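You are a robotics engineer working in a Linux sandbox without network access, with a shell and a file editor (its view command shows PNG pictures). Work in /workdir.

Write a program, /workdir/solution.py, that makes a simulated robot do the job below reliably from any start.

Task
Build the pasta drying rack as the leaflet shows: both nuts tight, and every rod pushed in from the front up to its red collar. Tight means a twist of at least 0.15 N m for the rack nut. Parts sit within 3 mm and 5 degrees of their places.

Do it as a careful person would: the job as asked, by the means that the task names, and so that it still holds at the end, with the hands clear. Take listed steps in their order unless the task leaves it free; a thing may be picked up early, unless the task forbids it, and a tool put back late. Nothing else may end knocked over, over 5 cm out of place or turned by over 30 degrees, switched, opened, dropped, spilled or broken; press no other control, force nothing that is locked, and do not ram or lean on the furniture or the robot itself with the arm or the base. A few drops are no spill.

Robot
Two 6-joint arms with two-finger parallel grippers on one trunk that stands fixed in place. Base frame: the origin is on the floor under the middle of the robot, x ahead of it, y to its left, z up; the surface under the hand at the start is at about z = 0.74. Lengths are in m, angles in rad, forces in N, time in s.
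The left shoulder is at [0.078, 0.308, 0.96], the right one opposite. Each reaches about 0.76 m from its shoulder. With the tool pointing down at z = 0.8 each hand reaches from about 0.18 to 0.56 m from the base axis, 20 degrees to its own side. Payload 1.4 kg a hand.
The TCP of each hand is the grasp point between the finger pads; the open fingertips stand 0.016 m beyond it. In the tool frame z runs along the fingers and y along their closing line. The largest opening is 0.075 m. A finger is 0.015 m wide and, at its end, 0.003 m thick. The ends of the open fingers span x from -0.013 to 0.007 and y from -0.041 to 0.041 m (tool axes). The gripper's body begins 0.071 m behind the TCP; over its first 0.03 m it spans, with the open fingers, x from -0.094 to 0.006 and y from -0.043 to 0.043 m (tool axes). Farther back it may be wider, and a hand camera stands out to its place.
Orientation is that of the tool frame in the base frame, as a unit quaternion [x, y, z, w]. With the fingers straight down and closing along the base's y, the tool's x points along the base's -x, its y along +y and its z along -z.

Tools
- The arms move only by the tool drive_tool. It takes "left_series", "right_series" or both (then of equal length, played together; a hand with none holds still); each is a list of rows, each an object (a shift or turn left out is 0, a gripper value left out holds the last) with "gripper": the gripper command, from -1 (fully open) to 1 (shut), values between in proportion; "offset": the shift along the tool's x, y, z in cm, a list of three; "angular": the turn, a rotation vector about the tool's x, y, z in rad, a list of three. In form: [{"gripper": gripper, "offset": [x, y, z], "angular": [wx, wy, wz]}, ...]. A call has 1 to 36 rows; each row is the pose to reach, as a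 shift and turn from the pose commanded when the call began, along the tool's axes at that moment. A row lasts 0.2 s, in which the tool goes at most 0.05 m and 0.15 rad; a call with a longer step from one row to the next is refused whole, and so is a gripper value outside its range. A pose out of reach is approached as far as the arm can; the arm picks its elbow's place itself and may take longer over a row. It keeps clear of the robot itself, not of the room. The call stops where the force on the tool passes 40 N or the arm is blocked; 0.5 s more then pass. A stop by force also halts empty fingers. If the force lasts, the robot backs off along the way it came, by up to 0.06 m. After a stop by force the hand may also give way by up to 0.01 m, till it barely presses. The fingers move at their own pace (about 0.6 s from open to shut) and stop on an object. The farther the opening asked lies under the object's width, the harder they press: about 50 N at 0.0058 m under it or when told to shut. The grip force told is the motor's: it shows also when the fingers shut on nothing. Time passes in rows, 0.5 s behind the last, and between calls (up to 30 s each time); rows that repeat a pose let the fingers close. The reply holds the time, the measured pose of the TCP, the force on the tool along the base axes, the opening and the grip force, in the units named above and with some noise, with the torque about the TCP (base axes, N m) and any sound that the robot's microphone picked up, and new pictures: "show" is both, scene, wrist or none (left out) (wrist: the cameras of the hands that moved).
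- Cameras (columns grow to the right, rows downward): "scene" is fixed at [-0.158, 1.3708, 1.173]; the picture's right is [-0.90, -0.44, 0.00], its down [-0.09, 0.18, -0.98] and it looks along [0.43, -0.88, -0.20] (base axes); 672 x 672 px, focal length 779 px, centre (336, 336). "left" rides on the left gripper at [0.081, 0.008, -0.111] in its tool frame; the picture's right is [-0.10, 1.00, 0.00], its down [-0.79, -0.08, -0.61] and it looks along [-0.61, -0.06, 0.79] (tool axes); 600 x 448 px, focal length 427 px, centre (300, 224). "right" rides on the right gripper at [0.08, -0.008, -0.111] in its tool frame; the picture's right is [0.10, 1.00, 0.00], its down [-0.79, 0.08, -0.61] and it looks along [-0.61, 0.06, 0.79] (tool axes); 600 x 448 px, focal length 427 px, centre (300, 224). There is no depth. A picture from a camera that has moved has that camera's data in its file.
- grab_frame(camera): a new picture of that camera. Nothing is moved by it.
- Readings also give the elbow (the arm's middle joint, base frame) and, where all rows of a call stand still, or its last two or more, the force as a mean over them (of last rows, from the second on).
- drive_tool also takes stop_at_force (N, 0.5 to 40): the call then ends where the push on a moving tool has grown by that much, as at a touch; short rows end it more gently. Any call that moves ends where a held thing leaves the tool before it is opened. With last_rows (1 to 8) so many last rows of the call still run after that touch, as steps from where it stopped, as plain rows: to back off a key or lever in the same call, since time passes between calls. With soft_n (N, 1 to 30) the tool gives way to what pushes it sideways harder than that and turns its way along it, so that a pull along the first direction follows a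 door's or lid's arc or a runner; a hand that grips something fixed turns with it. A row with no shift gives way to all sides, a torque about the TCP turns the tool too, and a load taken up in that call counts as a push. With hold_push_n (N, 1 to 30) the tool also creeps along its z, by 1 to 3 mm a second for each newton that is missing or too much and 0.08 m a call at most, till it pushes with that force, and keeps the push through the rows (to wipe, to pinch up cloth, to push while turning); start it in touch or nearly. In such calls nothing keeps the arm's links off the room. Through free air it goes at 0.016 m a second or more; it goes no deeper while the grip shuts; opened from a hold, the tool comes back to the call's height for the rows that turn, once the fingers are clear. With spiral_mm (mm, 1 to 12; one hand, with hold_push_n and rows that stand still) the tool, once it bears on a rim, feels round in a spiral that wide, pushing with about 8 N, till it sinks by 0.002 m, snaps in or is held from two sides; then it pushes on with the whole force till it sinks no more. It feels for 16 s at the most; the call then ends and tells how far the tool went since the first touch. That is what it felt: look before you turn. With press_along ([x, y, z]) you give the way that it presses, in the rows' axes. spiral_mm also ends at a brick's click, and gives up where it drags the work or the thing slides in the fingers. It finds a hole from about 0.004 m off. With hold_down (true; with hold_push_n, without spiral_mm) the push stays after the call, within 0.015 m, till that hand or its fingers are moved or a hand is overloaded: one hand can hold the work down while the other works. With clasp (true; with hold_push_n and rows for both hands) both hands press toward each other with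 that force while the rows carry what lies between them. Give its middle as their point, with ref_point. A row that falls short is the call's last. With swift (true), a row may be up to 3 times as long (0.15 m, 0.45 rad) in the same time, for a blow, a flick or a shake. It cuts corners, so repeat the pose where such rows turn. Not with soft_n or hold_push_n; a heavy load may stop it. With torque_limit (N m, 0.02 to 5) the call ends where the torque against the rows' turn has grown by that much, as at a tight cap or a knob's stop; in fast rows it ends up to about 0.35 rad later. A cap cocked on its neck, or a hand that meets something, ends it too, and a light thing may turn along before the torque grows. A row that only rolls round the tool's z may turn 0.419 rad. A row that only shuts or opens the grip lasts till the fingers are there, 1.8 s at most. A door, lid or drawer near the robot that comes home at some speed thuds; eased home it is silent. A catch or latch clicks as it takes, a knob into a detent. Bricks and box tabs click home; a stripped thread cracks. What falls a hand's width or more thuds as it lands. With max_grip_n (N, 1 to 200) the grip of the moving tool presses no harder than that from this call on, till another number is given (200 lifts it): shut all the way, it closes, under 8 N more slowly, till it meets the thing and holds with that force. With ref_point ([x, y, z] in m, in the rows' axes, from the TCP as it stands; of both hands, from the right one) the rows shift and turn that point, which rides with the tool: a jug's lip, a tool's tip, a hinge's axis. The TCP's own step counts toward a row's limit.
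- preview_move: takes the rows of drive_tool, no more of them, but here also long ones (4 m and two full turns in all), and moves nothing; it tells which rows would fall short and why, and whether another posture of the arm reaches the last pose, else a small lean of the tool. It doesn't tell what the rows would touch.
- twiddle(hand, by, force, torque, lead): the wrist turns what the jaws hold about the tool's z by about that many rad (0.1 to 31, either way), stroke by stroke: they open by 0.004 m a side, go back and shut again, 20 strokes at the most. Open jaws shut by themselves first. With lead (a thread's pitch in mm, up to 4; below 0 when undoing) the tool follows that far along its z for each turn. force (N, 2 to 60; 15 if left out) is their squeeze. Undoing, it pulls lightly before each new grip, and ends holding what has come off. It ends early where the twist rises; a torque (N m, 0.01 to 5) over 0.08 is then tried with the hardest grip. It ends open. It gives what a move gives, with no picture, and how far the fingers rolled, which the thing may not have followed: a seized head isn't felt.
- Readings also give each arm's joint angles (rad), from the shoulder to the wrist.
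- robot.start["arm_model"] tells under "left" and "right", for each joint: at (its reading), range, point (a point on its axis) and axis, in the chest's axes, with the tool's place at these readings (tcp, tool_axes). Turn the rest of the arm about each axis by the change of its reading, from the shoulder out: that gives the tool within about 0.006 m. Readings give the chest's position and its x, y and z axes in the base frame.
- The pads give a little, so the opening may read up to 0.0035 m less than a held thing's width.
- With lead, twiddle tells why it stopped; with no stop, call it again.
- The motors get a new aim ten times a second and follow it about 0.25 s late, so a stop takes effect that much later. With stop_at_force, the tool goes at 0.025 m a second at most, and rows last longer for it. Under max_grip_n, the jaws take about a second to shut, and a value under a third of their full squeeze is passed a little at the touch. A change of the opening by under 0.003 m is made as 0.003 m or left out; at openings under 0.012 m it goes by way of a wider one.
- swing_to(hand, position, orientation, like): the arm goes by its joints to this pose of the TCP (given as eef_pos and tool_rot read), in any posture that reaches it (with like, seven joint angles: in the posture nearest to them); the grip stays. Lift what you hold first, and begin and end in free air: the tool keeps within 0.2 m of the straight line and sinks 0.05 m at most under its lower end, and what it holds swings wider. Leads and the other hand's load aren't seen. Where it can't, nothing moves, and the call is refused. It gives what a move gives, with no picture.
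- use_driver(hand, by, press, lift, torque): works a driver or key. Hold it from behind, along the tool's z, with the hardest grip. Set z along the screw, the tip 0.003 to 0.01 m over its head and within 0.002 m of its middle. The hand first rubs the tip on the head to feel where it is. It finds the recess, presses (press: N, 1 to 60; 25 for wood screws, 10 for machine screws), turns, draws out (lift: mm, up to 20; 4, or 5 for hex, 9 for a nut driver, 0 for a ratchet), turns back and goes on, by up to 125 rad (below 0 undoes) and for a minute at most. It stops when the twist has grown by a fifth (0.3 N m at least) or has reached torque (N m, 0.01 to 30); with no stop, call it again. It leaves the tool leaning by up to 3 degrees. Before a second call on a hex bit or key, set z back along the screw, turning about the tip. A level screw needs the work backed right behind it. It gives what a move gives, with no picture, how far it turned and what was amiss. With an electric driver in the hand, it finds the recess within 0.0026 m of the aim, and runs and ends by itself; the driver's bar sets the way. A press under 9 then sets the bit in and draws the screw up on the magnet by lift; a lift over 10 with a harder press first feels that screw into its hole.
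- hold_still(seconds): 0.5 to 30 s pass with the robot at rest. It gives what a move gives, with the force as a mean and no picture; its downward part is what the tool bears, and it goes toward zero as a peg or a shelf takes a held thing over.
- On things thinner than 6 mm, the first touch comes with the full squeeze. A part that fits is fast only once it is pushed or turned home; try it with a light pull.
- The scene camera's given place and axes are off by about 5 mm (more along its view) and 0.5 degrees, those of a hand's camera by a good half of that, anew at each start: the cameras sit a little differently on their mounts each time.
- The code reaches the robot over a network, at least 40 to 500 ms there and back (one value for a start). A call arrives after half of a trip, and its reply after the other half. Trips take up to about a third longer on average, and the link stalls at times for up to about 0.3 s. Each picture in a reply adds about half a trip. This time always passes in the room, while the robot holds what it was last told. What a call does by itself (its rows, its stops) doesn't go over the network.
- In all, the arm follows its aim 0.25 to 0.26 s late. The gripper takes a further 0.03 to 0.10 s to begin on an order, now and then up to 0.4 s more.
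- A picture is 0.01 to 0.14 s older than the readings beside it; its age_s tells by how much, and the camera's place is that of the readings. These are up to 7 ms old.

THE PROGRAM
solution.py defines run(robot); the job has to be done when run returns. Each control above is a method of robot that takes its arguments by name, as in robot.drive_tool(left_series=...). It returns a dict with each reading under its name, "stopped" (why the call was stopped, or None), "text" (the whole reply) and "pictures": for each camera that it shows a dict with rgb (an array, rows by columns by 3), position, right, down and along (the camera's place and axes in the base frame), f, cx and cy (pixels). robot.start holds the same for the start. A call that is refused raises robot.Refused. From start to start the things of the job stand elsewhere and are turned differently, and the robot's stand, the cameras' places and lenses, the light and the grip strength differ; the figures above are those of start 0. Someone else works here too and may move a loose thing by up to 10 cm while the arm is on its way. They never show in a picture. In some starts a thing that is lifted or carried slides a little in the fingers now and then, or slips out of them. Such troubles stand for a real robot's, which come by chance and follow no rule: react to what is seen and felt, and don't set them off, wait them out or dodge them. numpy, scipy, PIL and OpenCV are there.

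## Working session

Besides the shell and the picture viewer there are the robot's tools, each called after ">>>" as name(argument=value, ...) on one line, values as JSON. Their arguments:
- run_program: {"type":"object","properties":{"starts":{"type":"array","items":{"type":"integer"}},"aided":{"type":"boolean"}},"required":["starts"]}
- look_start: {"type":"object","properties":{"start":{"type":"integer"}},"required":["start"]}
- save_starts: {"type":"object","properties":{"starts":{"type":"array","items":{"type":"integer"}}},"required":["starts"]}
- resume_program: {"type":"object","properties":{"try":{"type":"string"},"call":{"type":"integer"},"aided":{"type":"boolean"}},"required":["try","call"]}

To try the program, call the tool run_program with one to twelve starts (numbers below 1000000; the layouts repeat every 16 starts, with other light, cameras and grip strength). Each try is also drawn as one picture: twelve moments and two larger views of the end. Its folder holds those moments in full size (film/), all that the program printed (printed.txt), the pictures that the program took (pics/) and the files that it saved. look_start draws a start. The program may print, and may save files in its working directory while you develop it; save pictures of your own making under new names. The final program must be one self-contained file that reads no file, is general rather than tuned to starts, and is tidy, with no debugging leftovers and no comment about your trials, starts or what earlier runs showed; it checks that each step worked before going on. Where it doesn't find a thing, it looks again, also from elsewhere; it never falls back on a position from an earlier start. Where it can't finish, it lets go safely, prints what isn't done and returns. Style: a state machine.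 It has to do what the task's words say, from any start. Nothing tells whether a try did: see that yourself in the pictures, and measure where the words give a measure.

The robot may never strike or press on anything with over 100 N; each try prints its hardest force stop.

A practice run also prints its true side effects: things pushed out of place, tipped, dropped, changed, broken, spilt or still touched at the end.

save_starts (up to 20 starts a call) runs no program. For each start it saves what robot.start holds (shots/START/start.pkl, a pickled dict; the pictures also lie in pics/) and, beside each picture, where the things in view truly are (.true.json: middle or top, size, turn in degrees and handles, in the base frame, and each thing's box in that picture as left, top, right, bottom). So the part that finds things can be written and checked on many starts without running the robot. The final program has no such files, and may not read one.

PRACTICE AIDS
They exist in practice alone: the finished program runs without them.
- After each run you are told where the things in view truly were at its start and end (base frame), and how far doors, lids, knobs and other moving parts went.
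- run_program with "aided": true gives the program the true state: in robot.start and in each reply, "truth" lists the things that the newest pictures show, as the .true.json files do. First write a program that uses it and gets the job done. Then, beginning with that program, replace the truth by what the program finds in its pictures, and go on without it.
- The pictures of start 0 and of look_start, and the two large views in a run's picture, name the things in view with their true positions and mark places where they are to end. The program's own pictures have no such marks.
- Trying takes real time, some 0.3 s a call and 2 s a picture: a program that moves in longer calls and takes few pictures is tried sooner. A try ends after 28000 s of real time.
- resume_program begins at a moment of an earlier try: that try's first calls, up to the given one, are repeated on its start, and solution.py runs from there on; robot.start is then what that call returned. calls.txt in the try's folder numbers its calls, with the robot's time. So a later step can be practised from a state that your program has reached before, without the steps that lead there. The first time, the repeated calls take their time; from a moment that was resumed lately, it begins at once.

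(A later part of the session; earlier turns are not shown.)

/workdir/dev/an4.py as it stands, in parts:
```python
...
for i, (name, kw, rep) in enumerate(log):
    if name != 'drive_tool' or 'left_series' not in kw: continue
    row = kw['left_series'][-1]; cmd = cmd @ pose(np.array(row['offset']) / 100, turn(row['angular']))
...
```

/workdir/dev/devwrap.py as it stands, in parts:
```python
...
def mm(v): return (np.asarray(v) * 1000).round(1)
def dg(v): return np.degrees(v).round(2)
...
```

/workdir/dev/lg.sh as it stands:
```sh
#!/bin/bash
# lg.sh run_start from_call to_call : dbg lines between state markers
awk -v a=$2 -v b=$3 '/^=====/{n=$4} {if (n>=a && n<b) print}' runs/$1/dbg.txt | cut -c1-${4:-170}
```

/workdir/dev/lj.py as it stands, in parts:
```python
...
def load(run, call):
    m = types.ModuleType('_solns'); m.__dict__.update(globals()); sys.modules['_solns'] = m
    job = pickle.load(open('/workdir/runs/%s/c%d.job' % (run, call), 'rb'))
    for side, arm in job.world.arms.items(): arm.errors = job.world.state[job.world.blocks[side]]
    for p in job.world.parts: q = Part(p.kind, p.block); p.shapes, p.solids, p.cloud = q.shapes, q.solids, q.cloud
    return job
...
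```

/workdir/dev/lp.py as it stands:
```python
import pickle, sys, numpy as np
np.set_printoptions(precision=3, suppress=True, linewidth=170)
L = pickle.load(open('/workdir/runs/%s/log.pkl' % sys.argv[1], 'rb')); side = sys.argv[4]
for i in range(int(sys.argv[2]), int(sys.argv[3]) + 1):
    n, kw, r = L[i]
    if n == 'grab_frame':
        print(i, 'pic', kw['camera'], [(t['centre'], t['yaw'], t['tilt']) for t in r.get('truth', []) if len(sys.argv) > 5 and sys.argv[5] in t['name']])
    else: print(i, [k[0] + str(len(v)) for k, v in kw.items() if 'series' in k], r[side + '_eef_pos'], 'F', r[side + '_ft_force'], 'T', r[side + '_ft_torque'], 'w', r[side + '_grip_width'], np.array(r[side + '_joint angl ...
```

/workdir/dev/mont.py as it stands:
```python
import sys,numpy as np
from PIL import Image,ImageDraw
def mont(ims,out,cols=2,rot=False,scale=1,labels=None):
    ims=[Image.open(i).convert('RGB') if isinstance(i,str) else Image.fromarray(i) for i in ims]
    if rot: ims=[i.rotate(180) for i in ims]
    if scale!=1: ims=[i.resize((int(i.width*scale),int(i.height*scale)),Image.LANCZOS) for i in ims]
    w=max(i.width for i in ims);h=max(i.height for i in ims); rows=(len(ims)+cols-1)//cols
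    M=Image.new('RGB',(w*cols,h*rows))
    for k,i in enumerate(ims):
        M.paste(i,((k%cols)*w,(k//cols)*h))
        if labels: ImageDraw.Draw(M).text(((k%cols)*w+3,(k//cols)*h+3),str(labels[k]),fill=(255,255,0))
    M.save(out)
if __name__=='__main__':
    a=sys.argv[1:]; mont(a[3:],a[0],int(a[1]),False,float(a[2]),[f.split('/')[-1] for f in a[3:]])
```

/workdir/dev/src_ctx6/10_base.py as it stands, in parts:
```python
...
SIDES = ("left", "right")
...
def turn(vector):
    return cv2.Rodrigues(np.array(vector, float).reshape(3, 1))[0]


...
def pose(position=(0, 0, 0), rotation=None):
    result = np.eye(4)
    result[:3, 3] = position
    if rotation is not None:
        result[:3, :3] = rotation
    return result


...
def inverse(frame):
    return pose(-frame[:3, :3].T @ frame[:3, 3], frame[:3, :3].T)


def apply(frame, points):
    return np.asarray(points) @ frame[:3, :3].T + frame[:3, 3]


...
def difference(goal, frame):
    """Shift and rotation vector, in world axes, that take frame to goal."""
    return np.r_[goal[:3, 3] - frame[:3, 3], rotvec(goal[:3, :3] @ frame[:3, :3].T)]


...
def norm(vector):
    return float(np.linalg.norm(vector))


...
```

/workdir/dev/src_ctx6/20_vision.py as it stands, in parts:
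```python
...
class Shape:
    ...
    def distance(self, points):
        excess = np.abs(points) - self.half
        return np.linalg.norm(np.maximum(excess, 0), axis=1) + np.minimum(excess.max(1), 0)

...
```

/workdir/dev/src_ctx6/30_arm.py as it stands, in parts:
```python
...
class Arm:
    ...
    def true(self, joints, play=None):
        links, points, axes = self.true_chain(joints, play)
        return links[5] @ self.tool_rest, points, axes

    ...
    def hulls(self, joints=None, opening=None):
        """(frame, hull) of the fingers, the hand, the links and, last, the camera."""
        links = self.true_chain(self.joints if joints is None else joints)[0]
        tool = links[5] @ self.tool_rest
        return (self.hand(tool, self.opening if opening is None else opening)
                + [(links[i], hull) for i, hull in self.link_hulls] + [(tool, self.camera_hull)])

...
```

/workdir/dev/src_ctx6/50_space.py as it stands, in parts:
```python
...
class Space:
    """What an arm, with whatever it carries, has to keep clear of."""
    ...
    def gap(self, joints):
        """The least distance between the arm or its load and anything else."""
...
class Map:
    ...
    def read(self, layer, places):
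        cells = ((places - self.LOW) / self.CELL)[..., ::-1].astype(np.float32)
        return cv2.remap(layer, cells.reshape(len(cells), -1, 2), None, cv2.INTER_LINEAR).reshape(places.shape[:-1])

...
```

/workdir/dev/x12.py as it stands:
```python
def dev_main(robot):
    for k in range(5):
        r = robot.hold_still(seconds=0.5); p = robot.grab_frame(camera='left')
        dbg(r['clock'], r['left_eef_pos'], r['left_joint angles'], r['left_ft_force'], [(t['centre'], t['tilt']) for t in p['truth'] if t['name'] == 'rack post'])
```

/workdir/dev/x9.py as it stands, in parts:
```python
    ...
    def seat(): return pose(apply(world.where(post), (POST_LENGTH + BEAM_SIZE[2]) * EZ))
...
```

```bash
cd /workdir; cat > /tmp/a.py <<'E'
exec(open('/workdir/dev/lj.py').read())
for run,c in (('024_start52',206),('024_start52',214)):
    job=load(run,c)
    for a in job.arms: print(a.side,a.joints,a.command, a.limits.T if c==206 and a.sign>0 else '')
L=pickle.load(open('/workdir/runs/024_start52/log.pkl','rb'))
for i in range(190,206):
    n,kw,r=L[i]
    if 'left_series' in kw: print(i,len(kw['left_series']),r['stopped'],np.array(r['left_joint angles']), r['text'][:r['text'].index('clock')][:200])
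E
python3 /tmp/a.py; cat dev/off.py | cut -c1-200 | head -30
```

```text
left [-0.0851 -0.575   2.4124  1.214   1.5967  0.8127] [0.4726 0.8693 0.979  1.0903 1.6945 0.7713] [[-2.5831 -1.5359  0.54   -1.5359  0.0349 -2.0595]
 [ 3.0194  2.0595  3.0543  1.5359  3.1067  2.0595]]
right [-0.1012 -0.1852  2.3459  1.0892  1.5762  0.4569] [-0.1071 -0.1948  2.3533  1.0772  1.569   0.4568] 
left [0.4998 0.8461 0.9926 1.1227 1.7105 0.8013] [0.4726 0.8693 0.979  1.0903 1.6945 0.7713] 
right [-0.071   0.6702  1.3357  0.9858  1.5538 -0.2644] [-0.073   0.6769  1.3227  0.9751  1.5444 -0.2681] 
192 10 None [-0.424  0.127  0.     1.841  1.182  1.573  0.009] 
194 17 None [ 0.848  0.014  0.     2.157  0.979  1.546 -0.148] 
198 23 None [-0.127 -0.271  0.     2.395  1.012  1.529  0.682] 
204 25 None [-0.087 -0.581  0.     2.414  1.216  1.597  0.812] 
"""offline helpers: exec the sources, build a Job with true part poses for a saved start"""
import glob, json, pickle, sys
for f in sorted(glob.glob('/workdir/src/*.py')): exec(compile(open(f).read(), f, 'exec'))
np.set_printoptions(precision=4, suppress=True, linewidth=170)
def dbg(*a): pass
def mm(v): return (np.asarray(v) * 1000).round(1)
def dg(v): return np.degrees(v).round(1)
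class Fake:
    def __init__(s, n): s.start = pickle.load(open('/workdir/shots/%d/start.pkl' % n, 'rb'))
def truth(n):
    out = []
    for c in ('scene', 'left', 'right'):
        for t in json.load(open('/workdir/shots/%d/pics/000_%s.true.json' % (n, c)))['things']:
            if not any(u['name'] == t['name'] and u['centre'] == t['centre'] for u in out): out.append(t)
    return out
def true_job(n):
    job = Job(Fake(n)); w = job.world; z = np.zeros(6)
    for t in truth(n):
        c, yaw = t['centre'], t['yaw'] * DEG
        k = {'rack base': 'base', 'rack beam': 'beam', 'rack post': 'post', 'rack nut': 'nut', 'drying rod': 'rod', 'post rest': 'rest'}.get(t['name'])
        if not k: continue
        p = next(p for p in w.all(k) if p.frame is None)
        if k in ('base', 'beam', 'rest'): yaw = np.pi / 2 + wrap(yaw - np.pi / 2, np.pi)
        if k == 'rod': yaw = wrap(yaw + np.pi / 2, np.pi)
        w.put(p, flat(c[0], c[1], {'post': 0.766, 'nut': 0.74}.get(k, c[2]), yaw), z)
    return job
```

```bash
cd /workdir; cat > /tmp/a.py <<'E'
exec(open('/workdir/dev/lj.py').read())
L=pickle.load(open('/workdir/runs/024_start52/log.pkl','rb'))
def P(r,s): return pose(r[s+'_eef_pos'],Rotation.from_quat(r[s+'_tool_rot']).as_matrix())
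for i in range(107,206):
    n,kw,r=L[i]
    for s in SIDES:
      if s+'_series' in kw:
        j=max(k for k in range(i) if L[k][0]!='grab_frame')
        row=kw[s+'_series'][-1]
        want=P(L[j][2],s)@pose(np.array(row['offset'])/100,turn(row['angular']))
        d=difference(P(r,s),want)
        if norm(d[:3])>0.03 or i>190: print(i,s,len(kw[s+'_series']),round(r['clock']-L[j][2]['clock'],1),mm(d[:3]),dg(d[3:]),np.array(r[s+'_joint angles']), mm(want[:3,3]))
print(L[204][2]['text'])
E
python3 /tmp/a.py; dev/lg.sh 024_start52 172 205 130 | grep -v pic | tail -14
```

```text
192 left 10 4.5 [ 1.7 -1.8  0.1] [ 0.2 -0.7 -0.5] [-0.424  0.127  0.     1.841  1.182  1.573  0.009] [292.  407.7 942.2]
194 left 17 6.3 [ 2.9  2.6 -0.2] [0.1 0.5 1.2] [ 0.848  0.014  0.     2.157  0.979  1.546 -0.148] [200.8 138.1 895.4]
196 right 9 4.3 [ 4.2 -2.3 -2.9] [-0.4  0.5  0.4] [-0.86   0.251  0.     1.899  1.107  1.616  0.024] [ 215.6 -493.2  901.2]
198 left 23 7.8 [ 2.1 -2.1  1.1] [ 0.2  0.1 -1.6] [-0.127 -0.271  0.     2.395  1.012  1.529  0.682] [217.6 287.6 896.3]
200 right 13 5.4 [-3.1 -0.9  4.2] [-0.2 -0.8 -1.3] [-0.033  0.609  0.     1.384  1.255  1.606 -0.218] [ 413.2 -326.   892.4]
202 right 11 5.2 [ 2.5 -3.7  1.3] [-0.2  0.9  1.1] [-0.101 -0.185  0.     2.346  1.089  1.576  0.457] [ 201.9 -292.3  897. ]
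204 left 25 4.4 [-310.9  219.8   56.9] [-4.7  7.  34.3] [-0.087 -0.581  0.     2.414  1.216  1.597  0.812] [491.6  63.  875.4]
clock: 494.0
left_eef_pos: [0.1807, 0.2828, 0.9323]
left_tool_rot: [-0.434, 0.9, -0.004, 0.048]
left_ft_force: [1.5, 3.0, 1.5]
left_ft_torque: [-0.04, -0.04, -0.05]
left_grip_width: 0.0699
left_finger_force: 0.1
left_joint angles: [-0.087, -0.581, 0.0, 2.414, 1.216, 1.597, 0.812]
left_elbow: [-0.065, 0.289, 1.1809]
left hand out of reach, approached as far as the arm can: row 4 (row 4: the arm would meet the robot's body; short by 0.008 m and 0.017 rad)
right_eef_pos: [0.2042, -0.296, 0.8982]
right_tool_rot: [0.275, 0.96, -0.012, -0.053]
right_ft_force: [2.8, 0.2, 1.5]
right_ft_torque: [0.01, 0.04, 0.07]
right_grip_width: 0.0699
right_finger_force: 0.0
right_joint angles: [-0.101, -0.185, 0.0, 2.346, 1.089, 1.576, 0.457]
right_elbow: [0.0322, -0.297, 1.2199]
left joints allow a turn about the tool's z of: [0.524, 0.0]
chest position: [-0.0001, -0.0, 0.9599]
chest axes: [[1.0, 0.0, 0.0], [0.0, 1.0, 0.0], [0.0, 0.0, 1.0]]
watch right off 0.0 rise 50 0.05
watch right off 12.5 rise 50 0.05
watch right off -25.0 rise 65 0
watch right off -50.0 rise 65 0
watch left off 25.0 rise 50 0
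watch left off 0.0 rise 50 0
watch right off 0.0 rise 50 0
watch left off 0.0 rise 65 0.05
watch left off -12.5 rise 65 0
watch right off 0.0 rise 65 0
watch left off 37.5 rise 65 0
watch right off 12.5 rise 65 0
watch right off -25.0 rise 65 0
watch left off 37.5 rise 50 0
```

```bash
cd /workdir; cat > /tmp/a.py <<'E'
import pickle,glob,re,numpy as np
for f in sorted(glob.glob('/workdir/runs/02[1-4]_*/log.pkl')):
    L=pickle.load(open(f,'rb'))
    for i,(n,kw,r) in enumerate(L[1:],1):
        for l in r['text'].split('\n'):
            if not re.match(r'(clock|left_|right_|chest|.*joints allow|.*picture)',l) and l.strip():
                s='left' if 'left_series' in kw else 'right'
                print(f[14:25],i,len(kw.get(s+'_series',[])),l[:190],np.array(r.get(s+'_joint angles',[0]*7))[[0,1,3,4,5,6]])
E
python3 /tmp/a.py | head -50
```

```text
021_start34 3 0 taken [0 0 0 0 0 0]
021_start34 5 0 taken [0 0 0 0 0 0]
021_start34 7 0 taken [0 0 0 0 0 0]
021_start34 9 0 taken [0 0 0 0 0 0]
021_start34 11 0 taken [0 0 0 0 0 0]
021_start34 13 0 taken [0 0 0 0 0 0]
021_start34 15 0 taken [0 0 0 0 0 0]
021_start34 17 0 taken [0 0 0 0 0 0]
021_start34 19 0 taken [0 0 0 0 0 0]
021_start34 21 0 taken [0 0 0 0 0 0]
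021_start34 23 0 taken [0 0 0 0 0 0]
021_start34 25 0 taken [0 0 0 0 0 0]
021_start34 27 0 taken [0 0 0 0 0 0]
021_start34 29 0 taken [0 0 0 0 0 0]
021_start34 31 0 taken [0 0 0 0 0 0]
021_start34 33 0 taken [0 0 0 0 0 0]
021_start34 35 0 taken [0 0 0 0 0 0]
021_start34 37 0 taken [0 0 0 0 0 0]
021_start34 39 0 taken [0 0 0 0 0 0]
021_start34 41 0 taken [0 0 0 0 0 0]
021_start34 43 0 taken [0 0 0 0 0 0]
021_start34 50 0 taken [0 0 0 0 0 0]
021_start34 52 0 taken [0 0 0 0 0 0]
021_start34 53 0 taken [0 0 0 0 0 0]
021_start34 55 0 taken [0 0 0 0 0 0]
021_start34 57 0 taken [0 0 0 0 0 0]
021_start34 59 0 taken [0 0 0 0 0 0]
021_start34 66 0 taken [0 0 0 0 0 0]
021_start34 70 0 taken [0 0 0 0 0 0]
021_start34 83 0 taken [0 0 0 0 0 0]
021_start34 84 0 taken [0 0 0 0 0 0]
021_start34 85 0 taken [0 0 0 0 0 0]
021_start34 87 0 taken [0 0 0 0 0 0]
021_start34 89 0 taken [0 0 0 0 0 0]
021_start34 94 0 taken [0 0 0 0 0 0]
021_start34 96 0 taken [0 0 0 0 0 0]
021_start34 97 0 taken [0 0 0 0 0 0]
021_start34 99 0 taken [0 0 0 0 0 0]
021_start34 100 0 taken [0 0 0 0 0 0]
021_start34 102 0 taken [0 0 0 0 0 0]
021_start34 105 0 taken [0 0 0 0 0 0]
021_start34 108 0 taken [0 0 0 0 0 0]
021_start34 119 0 taken [0 0 0 0 0 0]
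021_start34 120 0 taken [0 0 0 0 0 0]
021_start34 121 0 taken [0 0 0 0 0 0]
021_start34 123 0 taken [0 0 0 0 0 0]
021_start34 125 0 taken [0 0 0 0 0 0]
021_start34 129 0 taken [0 0 0 0 0 0]
021_start34 131 0 taken [0 0 0 0 0 0]
021_start34 132 0 taken [0 0 0 0 0 0]Traceback (most recent call last):
  File "/tmp/a.py", line 8, in <module>
    print(f[14:25],i,len(kw.get(s+'_series',[])),l[:190],np.array(r.get(s+'_joint angles',[0]*7))[[0,1,3,4,5,6]])
    ~~~~~^^^^^^^^^^^^^^^^^^^^^^^^^^^^^^^^^^^^^^^^^^^^^^^^^^^^^^^^^^^^^^^^^^^^^^^^^^^^^^^^^^^^^^^^^^^^^^^^^^^^^^^^
BrokenPipeError: [Errno 32] Broken pipe
```

```bash
cd /workdir; sed -i 's/(clock|/(taken|clock|/' /tmp/a.py; python3 /tmp/a.py | cut -c1-250 | head -40
```

```text
021_start34 508 3 heard: thud [0.6   0.127 1.653 0.707 1.897 0.576]
021_start34 554 3 heard: thud [0.574 0.171 1.674 0.735 1.834 0.506]
021_start34 701 3 heard: thud [0.543 0.222 1.583 0.801 1.778 0.483]
021_start37 698 3 heard: thud [0.63  0.098 1.761 0.843 1.871 0.586]
021_start37 744 3 stops so far: 1, the hardest at 41 N [0.627 0.066 1.71  0.777 1.955 0.585]
021_start37 744 3 stopped in row 3 (left hand): the force on the tool passed its limit at 41 N (the readings are from after the stop); the commanded pose is now the measured one [0.627 0.066 1.71  0.777 1.955 0.585]
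021_start37 745 3 stops so far: 1, the hardest at 41 N [0.628 0.08  1.705 0.791 1.95  0.588]
021_start37 746 6 stops so far: 1, the hardest at 41 N [0.684 0.014 1.644 0.96  1.979 0.637]
021_start37 752 20 stops so far: 1, the hardest at 41 N [ 0.412 -0.225  2.611  0.389  1.381 -0.328]
021_start37 754 19 stops so far: 1, the hardest at 41 N [ 0.201  0.689  1.415  0.923  0.885 -1.375]
021_start37 756 13 stops so far: 1, the hardest at 41 N [-0.187 -0.312  2.342  0.99   1.525 -0.3  ]
021_start37 758 17 stops so far: 1, the hardest at 41 N [ 0.284  0.197  1.965  1.025  1.587 -0.147]
021_start37 760 15 stops so far: 1, the hardest at 41 N [-0.281  0.735  1.239  1.025  1.545 -0.232]
021_start37 762 20 stops so far: 1, the hardest at 41 N [-0.082 -0.304  2.258  1.312  1.553  0.517]
021_start37 764 9 stops so far: 1, the hardest at 41 N [0.164 0.634 1.374 0.902 1.578 0.056]
021_start37 766 14 stops so far: 1, the hardest at 41 N [-0.147 -0.278  2.416  1.035  1.613 -0.597]
021_start37 768 13 stops so far: 1, the hardest at 41 N [-0.316  0.66   1.279  1.239  1.581  0.059]
021_start37 770 15 stops so far: 1, the hardest at 41 N [-0.667  0.527  1.508  1.203  1.592  0.258]
021_start37 772 22 stops so far: 1, the hardest at 41 N [0.721 0.052 2.168 0.728 1.684 0.625]
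021_start37 774 9 stops so far: 1, the hardest at 41 N [-0.588 -0.031  2.215  1.073  1.6    0.056]
021_start37 776 21 stops so far: 1, the hardest at 41 N [-0.911  0.213  1.934  1.028  1.585  0.052]
021_start37 778 22 stops so far: 1, the hardest at 41 N [ 1.049 -0.182  2.229  0.866  1.566  0.094]
021_start37 780 15 stops so far: 1, the hardest at 41 N [-0.525  0.939  0.813  1.485  1.628 -0.623]
021_start37 784 23 stops so far: 1, the hardest at 41 N [ 0.719 -0.248  2.117  1.161  1.62   0.372]
021_start37 789 16 stops so far: 1, the hardest at 41 N [-0.696 -0.049  1.777  1.271  1.546 -0.438]
021_start37 790 19 stops so far: 1, the hardest at 41 N [-0.698 -0.063  1.792  1.241  1.508 -0.44 ]
021_start46 400 3 stops so far: 1 [-0.052  0.232  2.416 -0.606  1.564 -0.003]
021_start46 400 3 stopped in row 3 (left hand): the arm was blocked; the commanded pose is now the measured one [-0.052  0.232  2.416 -0.606  1.564 -0.003]
021_start46 401 3 stops so far: 1 [-0.054  0.232  2.416 -0.607  1.562 -0.003]
021_start46 402 3 stops so far: 1 [-0.054  0.232  2.416 -0.607  1.562 -0.003]
021_start46 403 7 stops so far: 1 [-0.068  0.012  2.569 -0.527  1.552 -0.01 ]
021_start46 409 15 stops so far: 1 [-0.024  0.311  1.895  0.85   1.642  0.042]
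021_start46 411 15 stops so far: 1 [-0.284  0.827  1.07   1.169  1.55  -0.454]
021_start46 413 17 stops so far: 1 [-0.086 -0.157  2.334  1.14   1.66  -0.37 ]
021_start46 415 12 stops so far: 1 [-0.621  0.572  1.45   1.292  1.651  0.066]
021_start46 417 9 stops so far: 1 [ 0.843  0.658  1.368  0.983  1.407 -0.719]
021_start46 419 11 stops so far: 1 [ 0.504  1.056  0.646  1.257  1.511 -0.204]
021_start46 421 13 stops so far: 1 [0.588 0.382 1.745 1.101 1.552 0.054]
021_start46 423 7 stops so far: 1 [-0.827  0.284  1.868  1.166  1.651  0.098]
021_start46 425 23 stops so far: 1 [-0.447  0.904  1.229  1.056  0.951 -1.461]Traceback (most recent call last):
  File "/tmp/a.py", line 8, in <module>
    print(f[14:25],i,len(kw.get(s+'_series',[])),l[:190],np.array(r.get(s+'_joint angles',[0]*7))[[0,1,3,4,5,6]])
    ~~~~~^^^^^^^^^^^^^^^^^^^^^^^^^^^^^^^^^^^^^^^^^^^^^^^^^^^^^^^^^^^^^^^^^^^^^^^^^^^^^^^^^^^^^^^^^^^^^^^^^^^^^^^^
BrokenPipeError: [Errno 32] Broken pipe
```

```bash
cd /workdir; sed -i 's/(taken|/(stops so|taken|/; s/02\[1-4\]/02[2-4]/' /tmp/a.py; python3 /tmp/a.py 2>&1 | sed 's/; the commanded pose is now the measured one//; s/out of reach, approached as far as the arm can//; s/(the readings are from after the stop)//' | cut -c1-200 | head -30
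```

```text
024_start49 211 3 stopped in row 1 (left hand): the force on the tool passed its limit at 40 N  [ 1.114  0.768  1.681  0.714  1.6   -0.62 ]
024_start52 105 21 stopped in row 6 (left hand): the held thing left the tool [0.808 0.721 1.016 0.278 2.049 0.068]
024_start52 204 25 left hand : row 4 (row 4: the arm would meet the robot's body; short by 0.008 m and 0.017 rad) [-0.087 -0.581  2.414  1.216  1.597  0.812]
024_start52 232 28 left hand : row 4 (row 4: joint 4 at its end (1 is at the shoulder); short by 0.03 m and 0.052 rad) [-0.075 -0.648  2.117  1.524  1.573  0.908]
024_start55 258 33 right hand : row 27 (row 27: the arm would meet the robot's body; short by 0.016 m and 0.052 rad) [ 0.431 -0.41   2.363  1.244  1.646  0.929]
024_start55 262 25 right hand : row 4 (row 4: joint 4 at its end (1 is at the shoulder); short by 0.025 m and 0.052 rad) [ 0.97  -0.29   2.056  1.524  1.78   1.372]
024_start55 266 18 right hand : row 3 (row 3: joint 4 at its end (1 is at the shoulder); short by 0.013 m and 0.0 rad) [1.08  0.056 1.721 1.529 1.777 1.492]
024_start55 276 36 right hand : row 1 (row 1: joint 4 at its end (1 is at the shoulder); short by 0.024 m and 0.122 rad) [1.087 0.063 1.709 1.531 1.777 1.51 ]
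024_start55 277 9 right hand : row 6 (row 6: the arm would meet the robot's body; short by 0.013 m and 0.035 rad) [ 1.14  -0.452  2.416  1.29   1.564  1.484]
024_start55 283 17 right hand : row 9 (row 9: joint 4 at its end (1 is at the shoulder); short by 0.047 m and 0.035 rad) [1.218 0.955 0.784 1.522 1.377 1.307]
024_start55 285 24 right hand : row 1 (row 1: joint 4 at its end (1 is at the shoulder); short by 0.036 m and 0.105 rad) [1.218 0.972 0.752 1.529 1.377 1.319]
024_start55 287 35 right hand : row 1 (row 1: joint 4 at its end (1 is at the shoulder); short by 0.042 m and 0.035 rad) [1.218 0.981 0.735 1.525 1.372 1.323]
024_start55 289 36 right hand : row 1 (row 1: joint 4 at its end (1 is at the shoulder); short by 0.011 m and 0.035 rad) [1.201 1.019 0.686 1.529 1.367 1.389]
024_start55 291 36 right hand : row 1 (row 1: joint 4 at its end (1 is at the shoulder); short by 0.039 m and 0.017 rad) [1.199 1.045 0.641 1.543 1.365 1.393]
024_start55 292 10 right hand : row 2 (row 2: the arm would meet the robot's body; short by 0.032 m and 0.035 rad) [1.211 0.937 0.923 1.358 1.356 1.401]
024_start55 297 36 right hand : row 1 (row 1: the arm would meet the robot's body; short by 0.036 m and 0.157 rad) [1.216 0.925 0.946 1.349 1.356 1.401]
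024_start55 298 9 right hand : row 6 (row 6: the arm would meet the robot's body; short by 0.016 m and 0.035 rad) [1.299 0.445 1.763 1.084 1.306 1.497]
024_start62 307 36 the left forearm leant on something, up to 4 N [ 0.6    0.169  1.885 -0.106  1.19  -0.279]
024_start63 180 2 stopped in row 2 (left hand): the arm was blocked [ 0.639  0.508  2.225 -1.192  1.934  1.527]
024_start63 199 2 stopped in row 2 (left hand): the arm was blocked [ 0.639  0.504  2.225 -1.19   1.932  1.532]
```

```bash
cd /workdir; cat > /tmp/a.py <<'E'
exec(open('/workdir/dev/lj.py').read())
job=load('024_start52',206)
def selfgap(arm,q):
    H=arm.hulls(np.array(q),0.07); out=[]
    for i in (8,9):
        out.append([H[i][1].distance(apply(inverse(H[i][0])@f,h.skin)) for f,h in (H[-1],H[6],H[7],H[10])])
    T=arm.true(np.array(q))[0]; cam=apply(T,arm.seat[:3,3])-arm.points[0]
    return mm(out).tolist(), mm(cam), mm(T[:3,3])
print(job.arms[0].points[:2])
for a,q in ((0,[-0.087,-0.581,2.414,1.216,1.597,0.812]),(1,[0.431,-0.41,2.363,1.244,1.646,0.929]),(1,[1.14,-0.452,2.416,1.29,1.564,1.484])):
    print(selfgap(job.arms[a],q), mm(Space(job.world,job.arms[a],opening=0.07).gap(np.array(q))))
import glob
rows=[]
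for f in sorted(glob.glob('/workdir/runs/024_*/log.pkl')):
    L=pickle.load(open(f,'rb'))
    for i,(n,kw,r) in enumerate(L[1:],1):
        for k,s in enumerate(SIDES):
            if s+'_series' in kw:
                q=np.array(r[s+'_joint angles'])[[0,1,3,4,5,6]]
                if q[1]<-0.25: rows.append((min(selfgap(job.arms[k],q)[0][0]),f[14:25],i,s,q))
rows.sort(key=lambda r:r[0])
for r in rows[:14]: print(r, selfgap(job.arms[r[3]=='right'],r[4])[1])
print(min(r[4][1] for r in rows if '52' not in r[1] and '55' not in r[1]))
E
python3 /tmp/a.py 2>&1 | cut -c1-200
```

```text
[[0.0599 0.3    0.919 ]
 [0.0779 0.3087 0.9599]]
([[39.9, 18.6, 60.7, 122.1], [74.8, 110.4, 0.9, -13.2]], array([ 60.9, -78. , 117.8]), array([182.9, 282.8, 930.5])) 30.0
([[68.8, 41.2, 82.0, 135.5], [80.7, 111.6, 1.7, -12.8]], array([ 30. , 119.9, 113.1]), array([ 164.9, -219.9,  923.7])) 30.0
([[95.6, 40.8, 64.4, 125.0], [82.1, 108.9, 2.9, -13.4]], array([-65.9, 170.1, 111.9]), array([  66.7, -158.9,  917.5])) 30.0
(-7.6, '024_start53', 792, 'left', array([-0.012, -0.712,  2.339,  1.035,  1.546, -0.021])) [ 50.1  11.1 115.6]
(-7.4, '024_start53', 847, 'left', array([ 0.271, -0.698,  2.34 ,  1.038,  1.679,  0.227])) [ 47.6 -22.4 114.1]
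(-3.6, '024_start53', 852, 'left', array([ 0.253, -0.66 ,  2.325,  1.023,  1.663,  0.206])) [ 55.  -21.8 115.6]
(-3.5, '024_start53', 797, 'left', array([-0.003, -0.674,  2.325,  1.014,  1.548, -0.023])) [ 58.3  11.2 116.3]
(-3.0, '024_start53', 798, 'left', array([-0.002, -0.679,  2.323,  1.012,  1.55 , -0.023])) [ 58.5  11.3 116.8]
(-3.0, '024_start53', 860, 'left', array([ 0.255, -0.672,  2.323,  1.019,  1.663,  0.201])) [ 55.  -21.3 116.1]
(-3.0, '024_start53', 865, 'left', array([ 0.251, -0.665,  2.323,  1.019,  1.665,  0.199])) [ 55.6 -20.9 115.9]
(-3.0, '024_start53', 866, 'left', array([ 0.251, -0.668,  2.323,  1.019,  1.665,  0.202])) [ 55.4 -21.2 115.9]
(-2.9, '024_start53', 857, 'left', array([ 0.255, -0.67 ,  2.323,  1.018,  1.67 ,  0.204])) [ 55.4 -21.4 115.9]
(-2.9, '024_start53', 862, 'left', array([ 0.257, -0.663,  2.323,  1.019,  1.669,  0.206])) [ 55.7 -21.9 115.8]
(-2.9, '024_start53', 863, 'left', array([ 0.253, -0.672,  2.323,  1.019,  1.663,  0.206])) [ 55.  -21.8 116. ]
(-2.9, '024_start53', 864, 'left', array([ 0.251, -0.665,  2.323,  1.019,  1.665,  0.206])) [ 55.6 -21.8 115.9]
(-2.7, '024_start53', 801, 'left', array([ 0.   , -0.675,  2.321,  1.014,  1.55 , -0.023])) [ 58.8  11.2 117.2]
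(-2.7, '024_start53', 805, 'left', array([-0.002, -0.677,  2.321,  1.014,  1.545, -0.021])) [ 58.6  10.7 117.1]
-0.88
```

```bash
cd /workdir; grep -n -B6 -A4 'call 211 ' runs/024_start49/dbg.txt | cut -c1-170; python3 dev/lp.py 024_start49 207 213 left | cut -c1-200; echo; grep -n -B8 -A3 'call 307 ' runs/024_start62/dbg.txt | cut -c1-170; grep -n '=====' runs/024_start62/dbg.txt | head -12 | tr '\n' ' '
```

```text
185-   feed left 8.9 force 0.0 [1.1 0.  2.2]
186-   feed left 7.1 force 0.0 [-2.5  4.1  1.1]
187-   feed left 5.8 force 0.0 [-0.4  1.3  1.5]
188-   feed left 3.9 force 0.0 [-0.9  1.3  1.6]
189-   feed left 3.1 force 0.0 [-0.1  2.1  3.2]
190-   feed left 3.0 force 2.5 [-2.1  3.8  4.9]
191:   [call 211 drive_tool t=495.9] stopped=stopped in row 1 (left hand): the force on the tool passed its limit at 40 N (the readings are from after the stop); the comm
192-  pic 47 c213 left jump [-0.2  0.  -0.1] [0.02 0.01 0.01] 0.3s base:4/4 nut:12/13,21/22 rod:1/1,3/3
193-pick nut left cost 1.10 [-5.8  0.  19.8] 25.0
194-  pic 48 c215 left jump [-0.5  0.2 -0.1] [ 0.07  0.09 -0.07] 0.7s base:7/7 post:9/10 nut:22/25,23/27 rod:7/12,12/24,22/33,6/6,0/6
195-confirm nut 23 27
207 ['l2'] [0.2495, -0.0156, 0.7656] F [-0.9, 1.3, 1.6] T [-0.01, 0.0, -0.04] w 0.0266 [ 1.112  0.752  1.684  0.712  1.599 -0.62 ] 
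208 ['l2'] [0.2491, -0.0157, 0.7649] F [-0.1, 2.1, 3.2] T [-0.05, 0.09, 0.0] w 0.0266 [ 1.114  0.754  1.684  0.71   1.599 -0.62 ] 
209 ['l2'] [0.2488, -0.0162, 0.7648] F [-2.1, 3.8, 4.9] T [-0.1, 0.07, -0.05] w 0.0266 [ 1.115  0.756  1.684  0.71   1.599 -0.618] 
210 ['l2'] [0.2489, -0.0161, 0.7646] F [-0.6, 2.5, 7.6] T [-0.13, 0.07, 0.0] w 0.0266 [ 1.114  0.757  1.682  0.712  1.599 -0.62 ] 
211 ['l3'] [0.2483, -0.0144, 0.7614] F [-0.1, 0.3, 0.1] T [-0.05, -0.1, -0.01] w 0.0446 [ 1.114  0.768  1.681  0.714  1.6   -0.62 ] stopped in row 1 (left hand): the force on the tool passed its limit
212 ['l6'] [0.25, -0.0134, 0.8104] F [0.2, 0.4, -2.1] T [-0.01, -0.05, 0.02] w 0.0446 [ 1.108  0.667  1.634  0.862  1.599 -0.621] 
213 pic left []

1:===== SURVEY call 0 t 0.0 20:===== SHIFT call 39 t 66.1 38:===== POST call 58 t 121.8 99:===== POST call 129 t 214.5 179:===== RECOVER call 218 t 344.1 184:===== POST call 221 t 347.4 250:===== BEAM call 296 t 466.6 303:===== NUT call 350 t 594.2 337:===== TIGHTEN call 379 t 645.8 376:===== NUT call 501 t 955.1 410:===== TIGHTEN call 535 t 1009.6 464:===== ROD call 742 t 1426.8 
```

```bash
cd /workdir; grep -h '!!!!!' runs/024_start{63,62}/dbg.txt | cut -c1-120;  grep -n '=====' runs/024_start63/dbg.txt | head -14 | tr '\n' ' '; grep -n -B22 -A6 'call 180 ' runs/024_start63/dbg.txt | cut -c1-190
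```

```text
!!!!! SETBACK BEAM the beam does not go over the studs call 218
!!!!! SETBACK NUT the nut is not where it was call 246
!!!!! SETBACK NUT the nut has shifted in the hand call 263
!!!!! SETBACK NUT the nut does not go over the stud call 527
!!!!! SETBACK ROD the rod catches in its hole call 1081
!!!!! SETBACK ROD the rod catches in its hole call 1132
!!!!! SETBACK ROD the rod catches in its hole call 1164
!!!!! SETBACK ROD the rod catches in its hole call 1221
!!!!! SETBACK ROD the rod catches in its hole call 1262
!!!!! SETBACK ROD the rod catches in its hole call 1343
!!!!! SETBACK ROD the rod catches in its hole call 1406
!!!!! SETBACK POST the post does not go into its socket call 218
!!!!! SETBACK ROD the rod cannot be lined up call 814
!!!!! SETBACK ROD the rod catches in its hole call 897
1:===== SURVEY call 0 t 0.0 20:===== SHIFT call 39 t 63.7 22:===== POST call 39 t 63.7 60:===== POST call 76 t 147.2 115:===== BEAM call 133 t 225.2 195:===== RECOVER call 218 t 377.2 200:===== BEAM call 221 t 379.9 230:===== NUT call 244 t 412.7 235:===== RECOVER call 246 t 421.7 237:===== SEARCH call 247 t 421.7 242:===== NUT call 250 t 428.1 255:===== RECOVER call 263 t 454.2 260:===== NUT call 265 t 454.2 294:===== TIGHTEN call 309 t 508.5 139-  pic 35 c157 left jump [ 0.  -0.2  0.3] [-0.14 -0.05 -0.03] 0.9s beam:19/31 rod:23/26,6/8,33/37,38/58
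140-      held beam est-true [0.2 1.7 0.2] true [0.293, -0.035, 0.942] -155.0 33 inhand [0.7 1.  0.4] [ 0.32 -0.37  0.17]
141-  pic 36 c161 left jump [0. 0. 0.] [ 0.  0. -0.] 0.4s beam:27/38
142-      held beam est-true [-2.5 -0.4  0.4] true [0.506, -0.009, 1.022] 91.0 179 inhand [ 0.9  0.9 -0.9] [ 0.37 -1.27  0.06]
143-  pic 37 c162 scene jump [-0.  -0.1 -0.2] [-0.01 -0.01 -0.  ] 0.4s base:43/48 beam:31/53 rest:94/98 post:31/35,41/52 nut:25/26,27/29 rod:50/66,34/64,38/66,74/97,89/97,90/97,43/63,93/97,3
144-      held beam est-true [-2.2 -0.4  0.8] true [0.506, -0.009, 1.022] 91.0 179 inhand [ 0.9  0.8 -0.7] [ 0.41 -0.88  0.12]
145-doubts [2.1 2.5]
146-doubts [2.1 2.5]
147-doubts [2.1 2.5]
148-  pic 38 c170 right jump [-0.1  0.  -0. ] [ 0.02 -0.16 -0.04] 0.2s base:6/6 post:15/26 nut:23/23 rod:31/34,27/27,24/26,51/62,92/97
149-      held beam est-true [-1.3 -2.7  1. ] true [0.509, -0.01, 1.01] 91.0 179 inhand [ 0.9  0.8 -0.7] [ 0.41 -0.88  0.12]
150-line up beam 0.6
151-   feed left 40.7 force 0.0 [ 0.4  0.2 -5. ]
152-   feed left 38.7 force 0.0 [ 0.6 -1.1  1.2]
153-   feed left 35.1 force 0.0 [ 0.2 -0.9  0.6]
154-   feed left 35.7 force 0.0 [0.5 0.4 3.5]
155-   feed left 25.8 force 2.5 [0.  0.3 2.5]
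156-   feed left 22.5 force 2.5 [0.5 0.  5.5]
157-   feed left 22.6 force 2.5 [0.6 0.3 5.5]
158-   feed left 19.1 force 5.0 [-1.   1.2  4.9]
159-   feed left 18.6 force 5.0 [-0.5  0.3  7.8]
160-   feed left 17.1 force 7.5 [ 0.5 -0.1 11.5]
161:   [call 180 drive_tool t=339.7] stopped=stopped in row 2 (left hand): the arm was blocked; the commanded pose is now the measured one |  | []
162-  pic 39 c181 right jump [-0.2 -0.   0. ] [-0.04  0.02 -0.03] 0.1s base:5/6 post:15/26 nut:23/23 rod:32/34,26/27,23/26,48/59,92/97
163-      held beam est-true [-0.7 -3.1 -1.1] true [0.509, -0.011, 0.991] 91.0 175 inhand [ 0.9  0.8 -0.7] [ 0.41 -0.88  0.12]
164-  pic 40 c189 right jump [-0.1  0.  -0. ] [-0.01 -0.   -0.01] 0.2s base:6/6 post:17/26 nut:23/23 rod:32/34,25/26,25/26,49/58,92/97
165-      held beam est-true [-1.5 -2.4  0. ] true [0.509, -0.01, 1.009] 91.0 179 inhand [ 0.9  0.8 -0.7] [ 0.41 -0.88  0.12]
166-line up beam 0.6
167-   feed left 38.7 force 0.0 [-2.7  2.2 -3. ]
```

```bash
cd /workdir; dev/lg.sh 024_start62 296 297 200 | head -16; python3 dev/lp.py 024_start62 303 309 left | cut -c1-200; ls runs/024_start62 runs/024_start62/film | head -40 | tr '\n' ' '; sed -n 305,310p runs/024_start62/calls.txt | cut -c1-200
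```

```text
===== BEAM call 296 t 466.6
hand-over options 24 7 151 [3.13, 3.21, 3.15, 2.97, 3.8, 3.01, 3.22]
hand-over options 23 8 102 [2.93, 3.77, 3.5, 3.19, 3.31, 3.22, 3.02, 4.27]
hand-over options 28 8 48 [1.35, 2.76, 2.16, 2.44, 1.59, 3.15, 1.86, 2.42]
hand-over options 8 8 61 [2.71, 2.38, 3.17, 2.51, 2.94, 2.02, 2.35, 2.63]
pick beam right cost 0.52 [-65.   0.   8.] 15.0
  pic 56 c298 right jump [-0.3  0.3  0.1] [0.06 0.05 0.08] 0.1s base:4/4 beam:71/76
confirm beam 71 76
  pic 57 c300 right jump [-0.1  0.  -0. ] [-0.    0.01  0.03] 0.1s beam:57/64
confirm beam 57 64
grasp beam right width 29.9 miss [1.  1.1 0.4]
  pic 58 c306 right jump [-0.1 -0.4 -0.1] [-0.07  0.05 -0.1 ] 0.2s base:10/10 beam:33/33 rod:13/13
      held beam est-true [-2.3  1.7  0. ] true [0.335, 0.116, 0.781] -97.0 1 inhand [-61.8   0.2  23.9] [ 0.06 -0.14  0.2 ]
  pic 59 c309 right jump [ 0.1 -0.1  0.1] [-0.   -0.01 -0.03] 0.3s beam:15/31 post:13/13
      held beam est-true [-0.3  0.8  1.3] true [0.464, 0.073, 1.083] -107.0 55 inhand [-61.8   0.   23.5] [0.01 0.4  0.02]
  pic 60 c310 scene jump [ 0.  -0.1  0. ] [ 0.  0. -0.] 0.4s base:54/56 beam:58/87 rest:63/73 post:22/32,80/95 nut:22/26,23/27 rod:13/46,32/58,12/31,46/49,19/36,88/99,94/99,90/97,95/97
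303 ['r2'] [0.5095, 0.0665, 0.839] F [0.0, 0.7, 1.2] T [-0.02, 0.03, 0.02] w 0.0701 [ 0.354  1.089  0.757  1.272  0.944 -1.368] 
304 ['r3'] [0.5095, 0.0665, 0.839] F [0.1, 0.8, 0.8] T [-0.01, 0.06, -0.01] w 0.0701 [ 0.354  1.089  0.757  1.272  0.944 -1.368] 
305 ['r5'] [0.5095, 0.0665, 0.8389] F [0.0, 0.9, -0.2] T [0.02, 0.05, -0.02] w 0.0701 [ 0.354  1.089  0.757  1.271  0.944 -1.368] 
306 pic right []
307 ['r36'] [0.5102, 0.0676, 0.8385] F [0.0, 0.3, 0.5] T [0.02, 0.01, -0.06] w 0.0701 [ 0.353  1.091  0.757  1.271  0.944 -1.368] 
308 ['r1'] [0.5102, 0.0676, 0.8384] F [-0.8, 0.5, 0.6] T [0.0, 0.04, -0.04] w 0.0701 [ 0.353  1.091  0.757  1.271  0.944 -1.368] 
309 pic right []
runs/024_start62: c0.job c1048.job c1096.job c1180.job c1231.job c1283.job c129.job c218.job c221.job c296.job c350.job c379.job c39.job c501.job c535.job c58.job c742.job c791.job c814.job c817.job c855.job c897.job c900.job c939.job c990.job calls.txt dbg.txt film film.png fit log.pkl pics printed.txt solution.py  runs/024_start62/film: 00_0s.png 01_118s.png 02_266s.png 305 500.9 s drive_tool
306 501.1 s grab_frame
307 521.7 s drive_tool
308 522.6 s drive_tool
309 522.7 s grab_frame
310 524.0 s grab_frame
```

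```bash
cd /workdir; dev/lg.sh 024_start62 129 130 170 | grep -v 'feed left' | sed -n 8,45p | cut -c1-150
```

```text
  pic 21 c140 right jump [ 0. -0.  0.] [ 0. -0.  0.] 0.2s post:25/25
      held post est-true [-1.6 -1.5  1.7] true [0.629, -0.02, 0.898] -96.0 1 inhand [137.1   1.6  71.3] [-0.34 -0.04  0.36]
  pic 22 c142 right jump [ 0. -0.  0.] [0. 0. 0.] 0.2s post:25/25
      held post est-true [-1.4 -1.   0.8] true [0.494, -0.052, 0.903] -92.0 0 inhand [137.    1.6  71.6] [-0.35 -0.22  0.33]
  pic 23 c143 scene jump [-0.   0.  -0.1] [-0.   -0.01  0.  ] 0.3s base:58/61 beam:132/132 rest:70/72 post:47/87,71/88 nut:23/26,23/27 rod:28/76,46/78
      held post est-true [-1.  -0.9  0.7] true [0.494, -0.052, 0.903] -92.0 0 inhand [136.6   1.7  72.3] [-0.41 -0.5   0.34]
doubts [2.1]
watch left off -13.35 rise 35 0.11
  pic 24 c145 left jump [-0.2  1.2  0.8] [-0.08 -0.05  0.05] 0.3s base:63/74 beam:43/49 rest:33/38 post:22/40 nut:24/27 rod:47/55,64/66,52/55,35/50,31
      held post est-true [-1.6 -0.3  2.3] true [0.494, -0.052, 0.902] -92.0 0 inhand [136.8   1.8  72. ] [-0.52 -0.32  0.32]
doubts [1.5]
watch left off -44.95 rise 10 0.05
  pic 25 c147 left jump [-0.4  0.2  0. ] [-0.14  0.01 -0.02] 0.9s base:33/39 beam:1/1 rest:21/21 post:8/73 nut:24/27 rod:20/43,40/75,25/49,39/45,21/46
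      held post est-true [-1.  -0.4  2.1] true [0.493, -0.052, 0.902] -92.0 0 inhand [136.8   1.8  72. ] [-0.39 -0.31  0.4 ]
  pic 26 c148 left jump [-0.   0.1 -0.2] [-0.03 -0.01  0.  ] 1.1s base:33/39 beam:1/1 rest:21/21 post:7/73 nut:23/27 rod:20/43,38/72,26/49,40/45,22/46
      held post est-true [-1.2 -0.4  2.2] true [0.493, -0.052, 0.902] -92.0 0 inhand [136.9   1.8  71.4] [-0.38 -0.1   0.4 ]
doubts [1.9]
watch left off 17.42 rise 10 0
  pic 27 c150 left jump [-1.1 -1.   0. ] [-0.12  0.11 -0.16] 1.1s base:51/55 beam:17/22 rest:10/10 post:4/37 nut:6/8 rod:24/52,38/77,23/50,39/44,27/48
      held post est-true [-1.4 -0.6  2. ] true [0.493, -0.052, 0.902] -92.0 1 inhand [136.6   1.2  72.1] [-0.21 -0.5   0.31]
  pic 28 c151 left jump [-0.1  0.2  0.1] [-0.01 -0.03 -0.01] 1.8s base:51/55 beam:17/22 rest:10/10 post:16/32 nut:6/8 rod:26/51,38/76,21/50,41/44,29/4
      held post est-true [-0.1 -0.7  0.9] true [0.493, -0.052, 0.902] -92.0 1 inhand [136.8   1.2  73.9] [-0.19 -0.59  0.36]
recovered post [ -0.5  -0.3 -22.4] [-0.01  0.37 -0.01] 22 28
  pic 29 c159 left jump [-0.4 -0.1  0. ] [-0.01 -0.02 -0.05] 1.3s base:47/51 beam:16/22 rest:10/10 post:6/33 nut:6/8 rod:26/51,41/73,23/50,39/42,26/48
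      held post est-true [ -0.1  -1.1 -22.5] true [0.495, -0.05, 0.918] -91.0 0 inhand [156.8   0.8  84.1] [-0.11 -0.32  0.37]
recovered post [-1.1 -0.2 23. ] [-0.01  0.97 -0.01] 22 28
line up post 1.0
  pic 30 c172 left jump [-0.3 -0.1 -0. ] [ 0.   -0.02 -0.04] 1.2s base:48/52 beam:18/22 rest:10/10 post:19/29 nut:6/8 rod:26/50,37/73,23/48,36/41,26/4
      held post est-true [-0.  -2.3 -3. ] true [0.495, -0.049, 0.89] -91.0 1 inhand [136.2  -0.2  73.8] [-0.02  0.07  0.33]
  pic 31 c180 left jump [ 0.1  0.3 -0. ] [ 0.   -0.02  0.01] 1.1s base:46/52 beam:19/22 rest:10/10 post:7/39 nut:7/8 rod:24/51,42/72,20/50,38/42,26/48
      held post est-true [ 1.8 -2.2  1.8] true [0.492, -0.048, 0.895] -91.0 0 inhand [135.7  -1.   73.1] [0.12 0.18 0.12]
recovered post [-2.3  0.1 -1.2] [0.03 0.65 0.  ] 28 43
line up post 2.6
  pic 32 c187 left jump [ 0.1 -0.  -0. ] [ 0.   -0.01 -0.  ] 1.2s base:47/52 beam:19/22 rest:10/10 post:24/43 nut:7/8 rod:27/51,42/72,22/50,38/41,25/4
      held post est-true [ 0.6 -1.8  0.1] true [0.493, -0.049, 0.895] -91.0 0 inhand [137.9  -0.9  71.5] [0.11 0.82 0.13]
line up post 0.1
  pic 33 c195 left jump [ 0.  -0.   0.1] [-0.   -0.01 -0.01] 1.2s base:47/51 beam:18/22 rest:10/10 post:18/28 nut:7/8 rod:24/49,43/73,20/48,38/41,27/4
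      held post est-true [-0.5 -2.2 -3.5] true [0.494, -0.049, 0.89] -91.0 1 inhand [137.6  -1.1  72.1] [0.15 0.62 0.08]
```

```bash
cd /workdir; dev/lg.sh 024_start55 167 168 200 | grep -E 'pic|released' | tail -5 | cut -c1-170; python3 dev/mont.py /tmp/m.png 2 1 runs/024_start62/fit/025.jpg runs/024_start62/fit/027.jpg
```

```text
  pic 45 c199 right jump [-0.1  0.   0. ] [-0.01 -0.01 -0.  ] 0.1s base:3/3 rod:80/82,74/77,79/84,73/76,59/62
  pic 46 c215 right jump [-0.1 -0.   0. ] [-0.01  0.01 -0.01] 0.1s base:2/2 rod:79/82,74/77,79/84,72/75,59/62
  pic 47 c216 left jump [ 0.1 -0.2 -0.3] [ 0.03 -0.02 -0.03] 0.5s base:9/9 beam:52/84 rest:31/31
  pic 48 c217 scene jump [-0.  0. -0.] [-0. -0. -0.] 0.2s base:54/58 beam:12/108 rest:73/73 post:60/86,31/68 nut:24/29,21/26 rod:24/44,74/99,39/90,32/91,32/74,53/90,43/43
released beam [ 64. 192.] [0.1 0.2 1.2] [ 0.08  0.05 -0.03]
```

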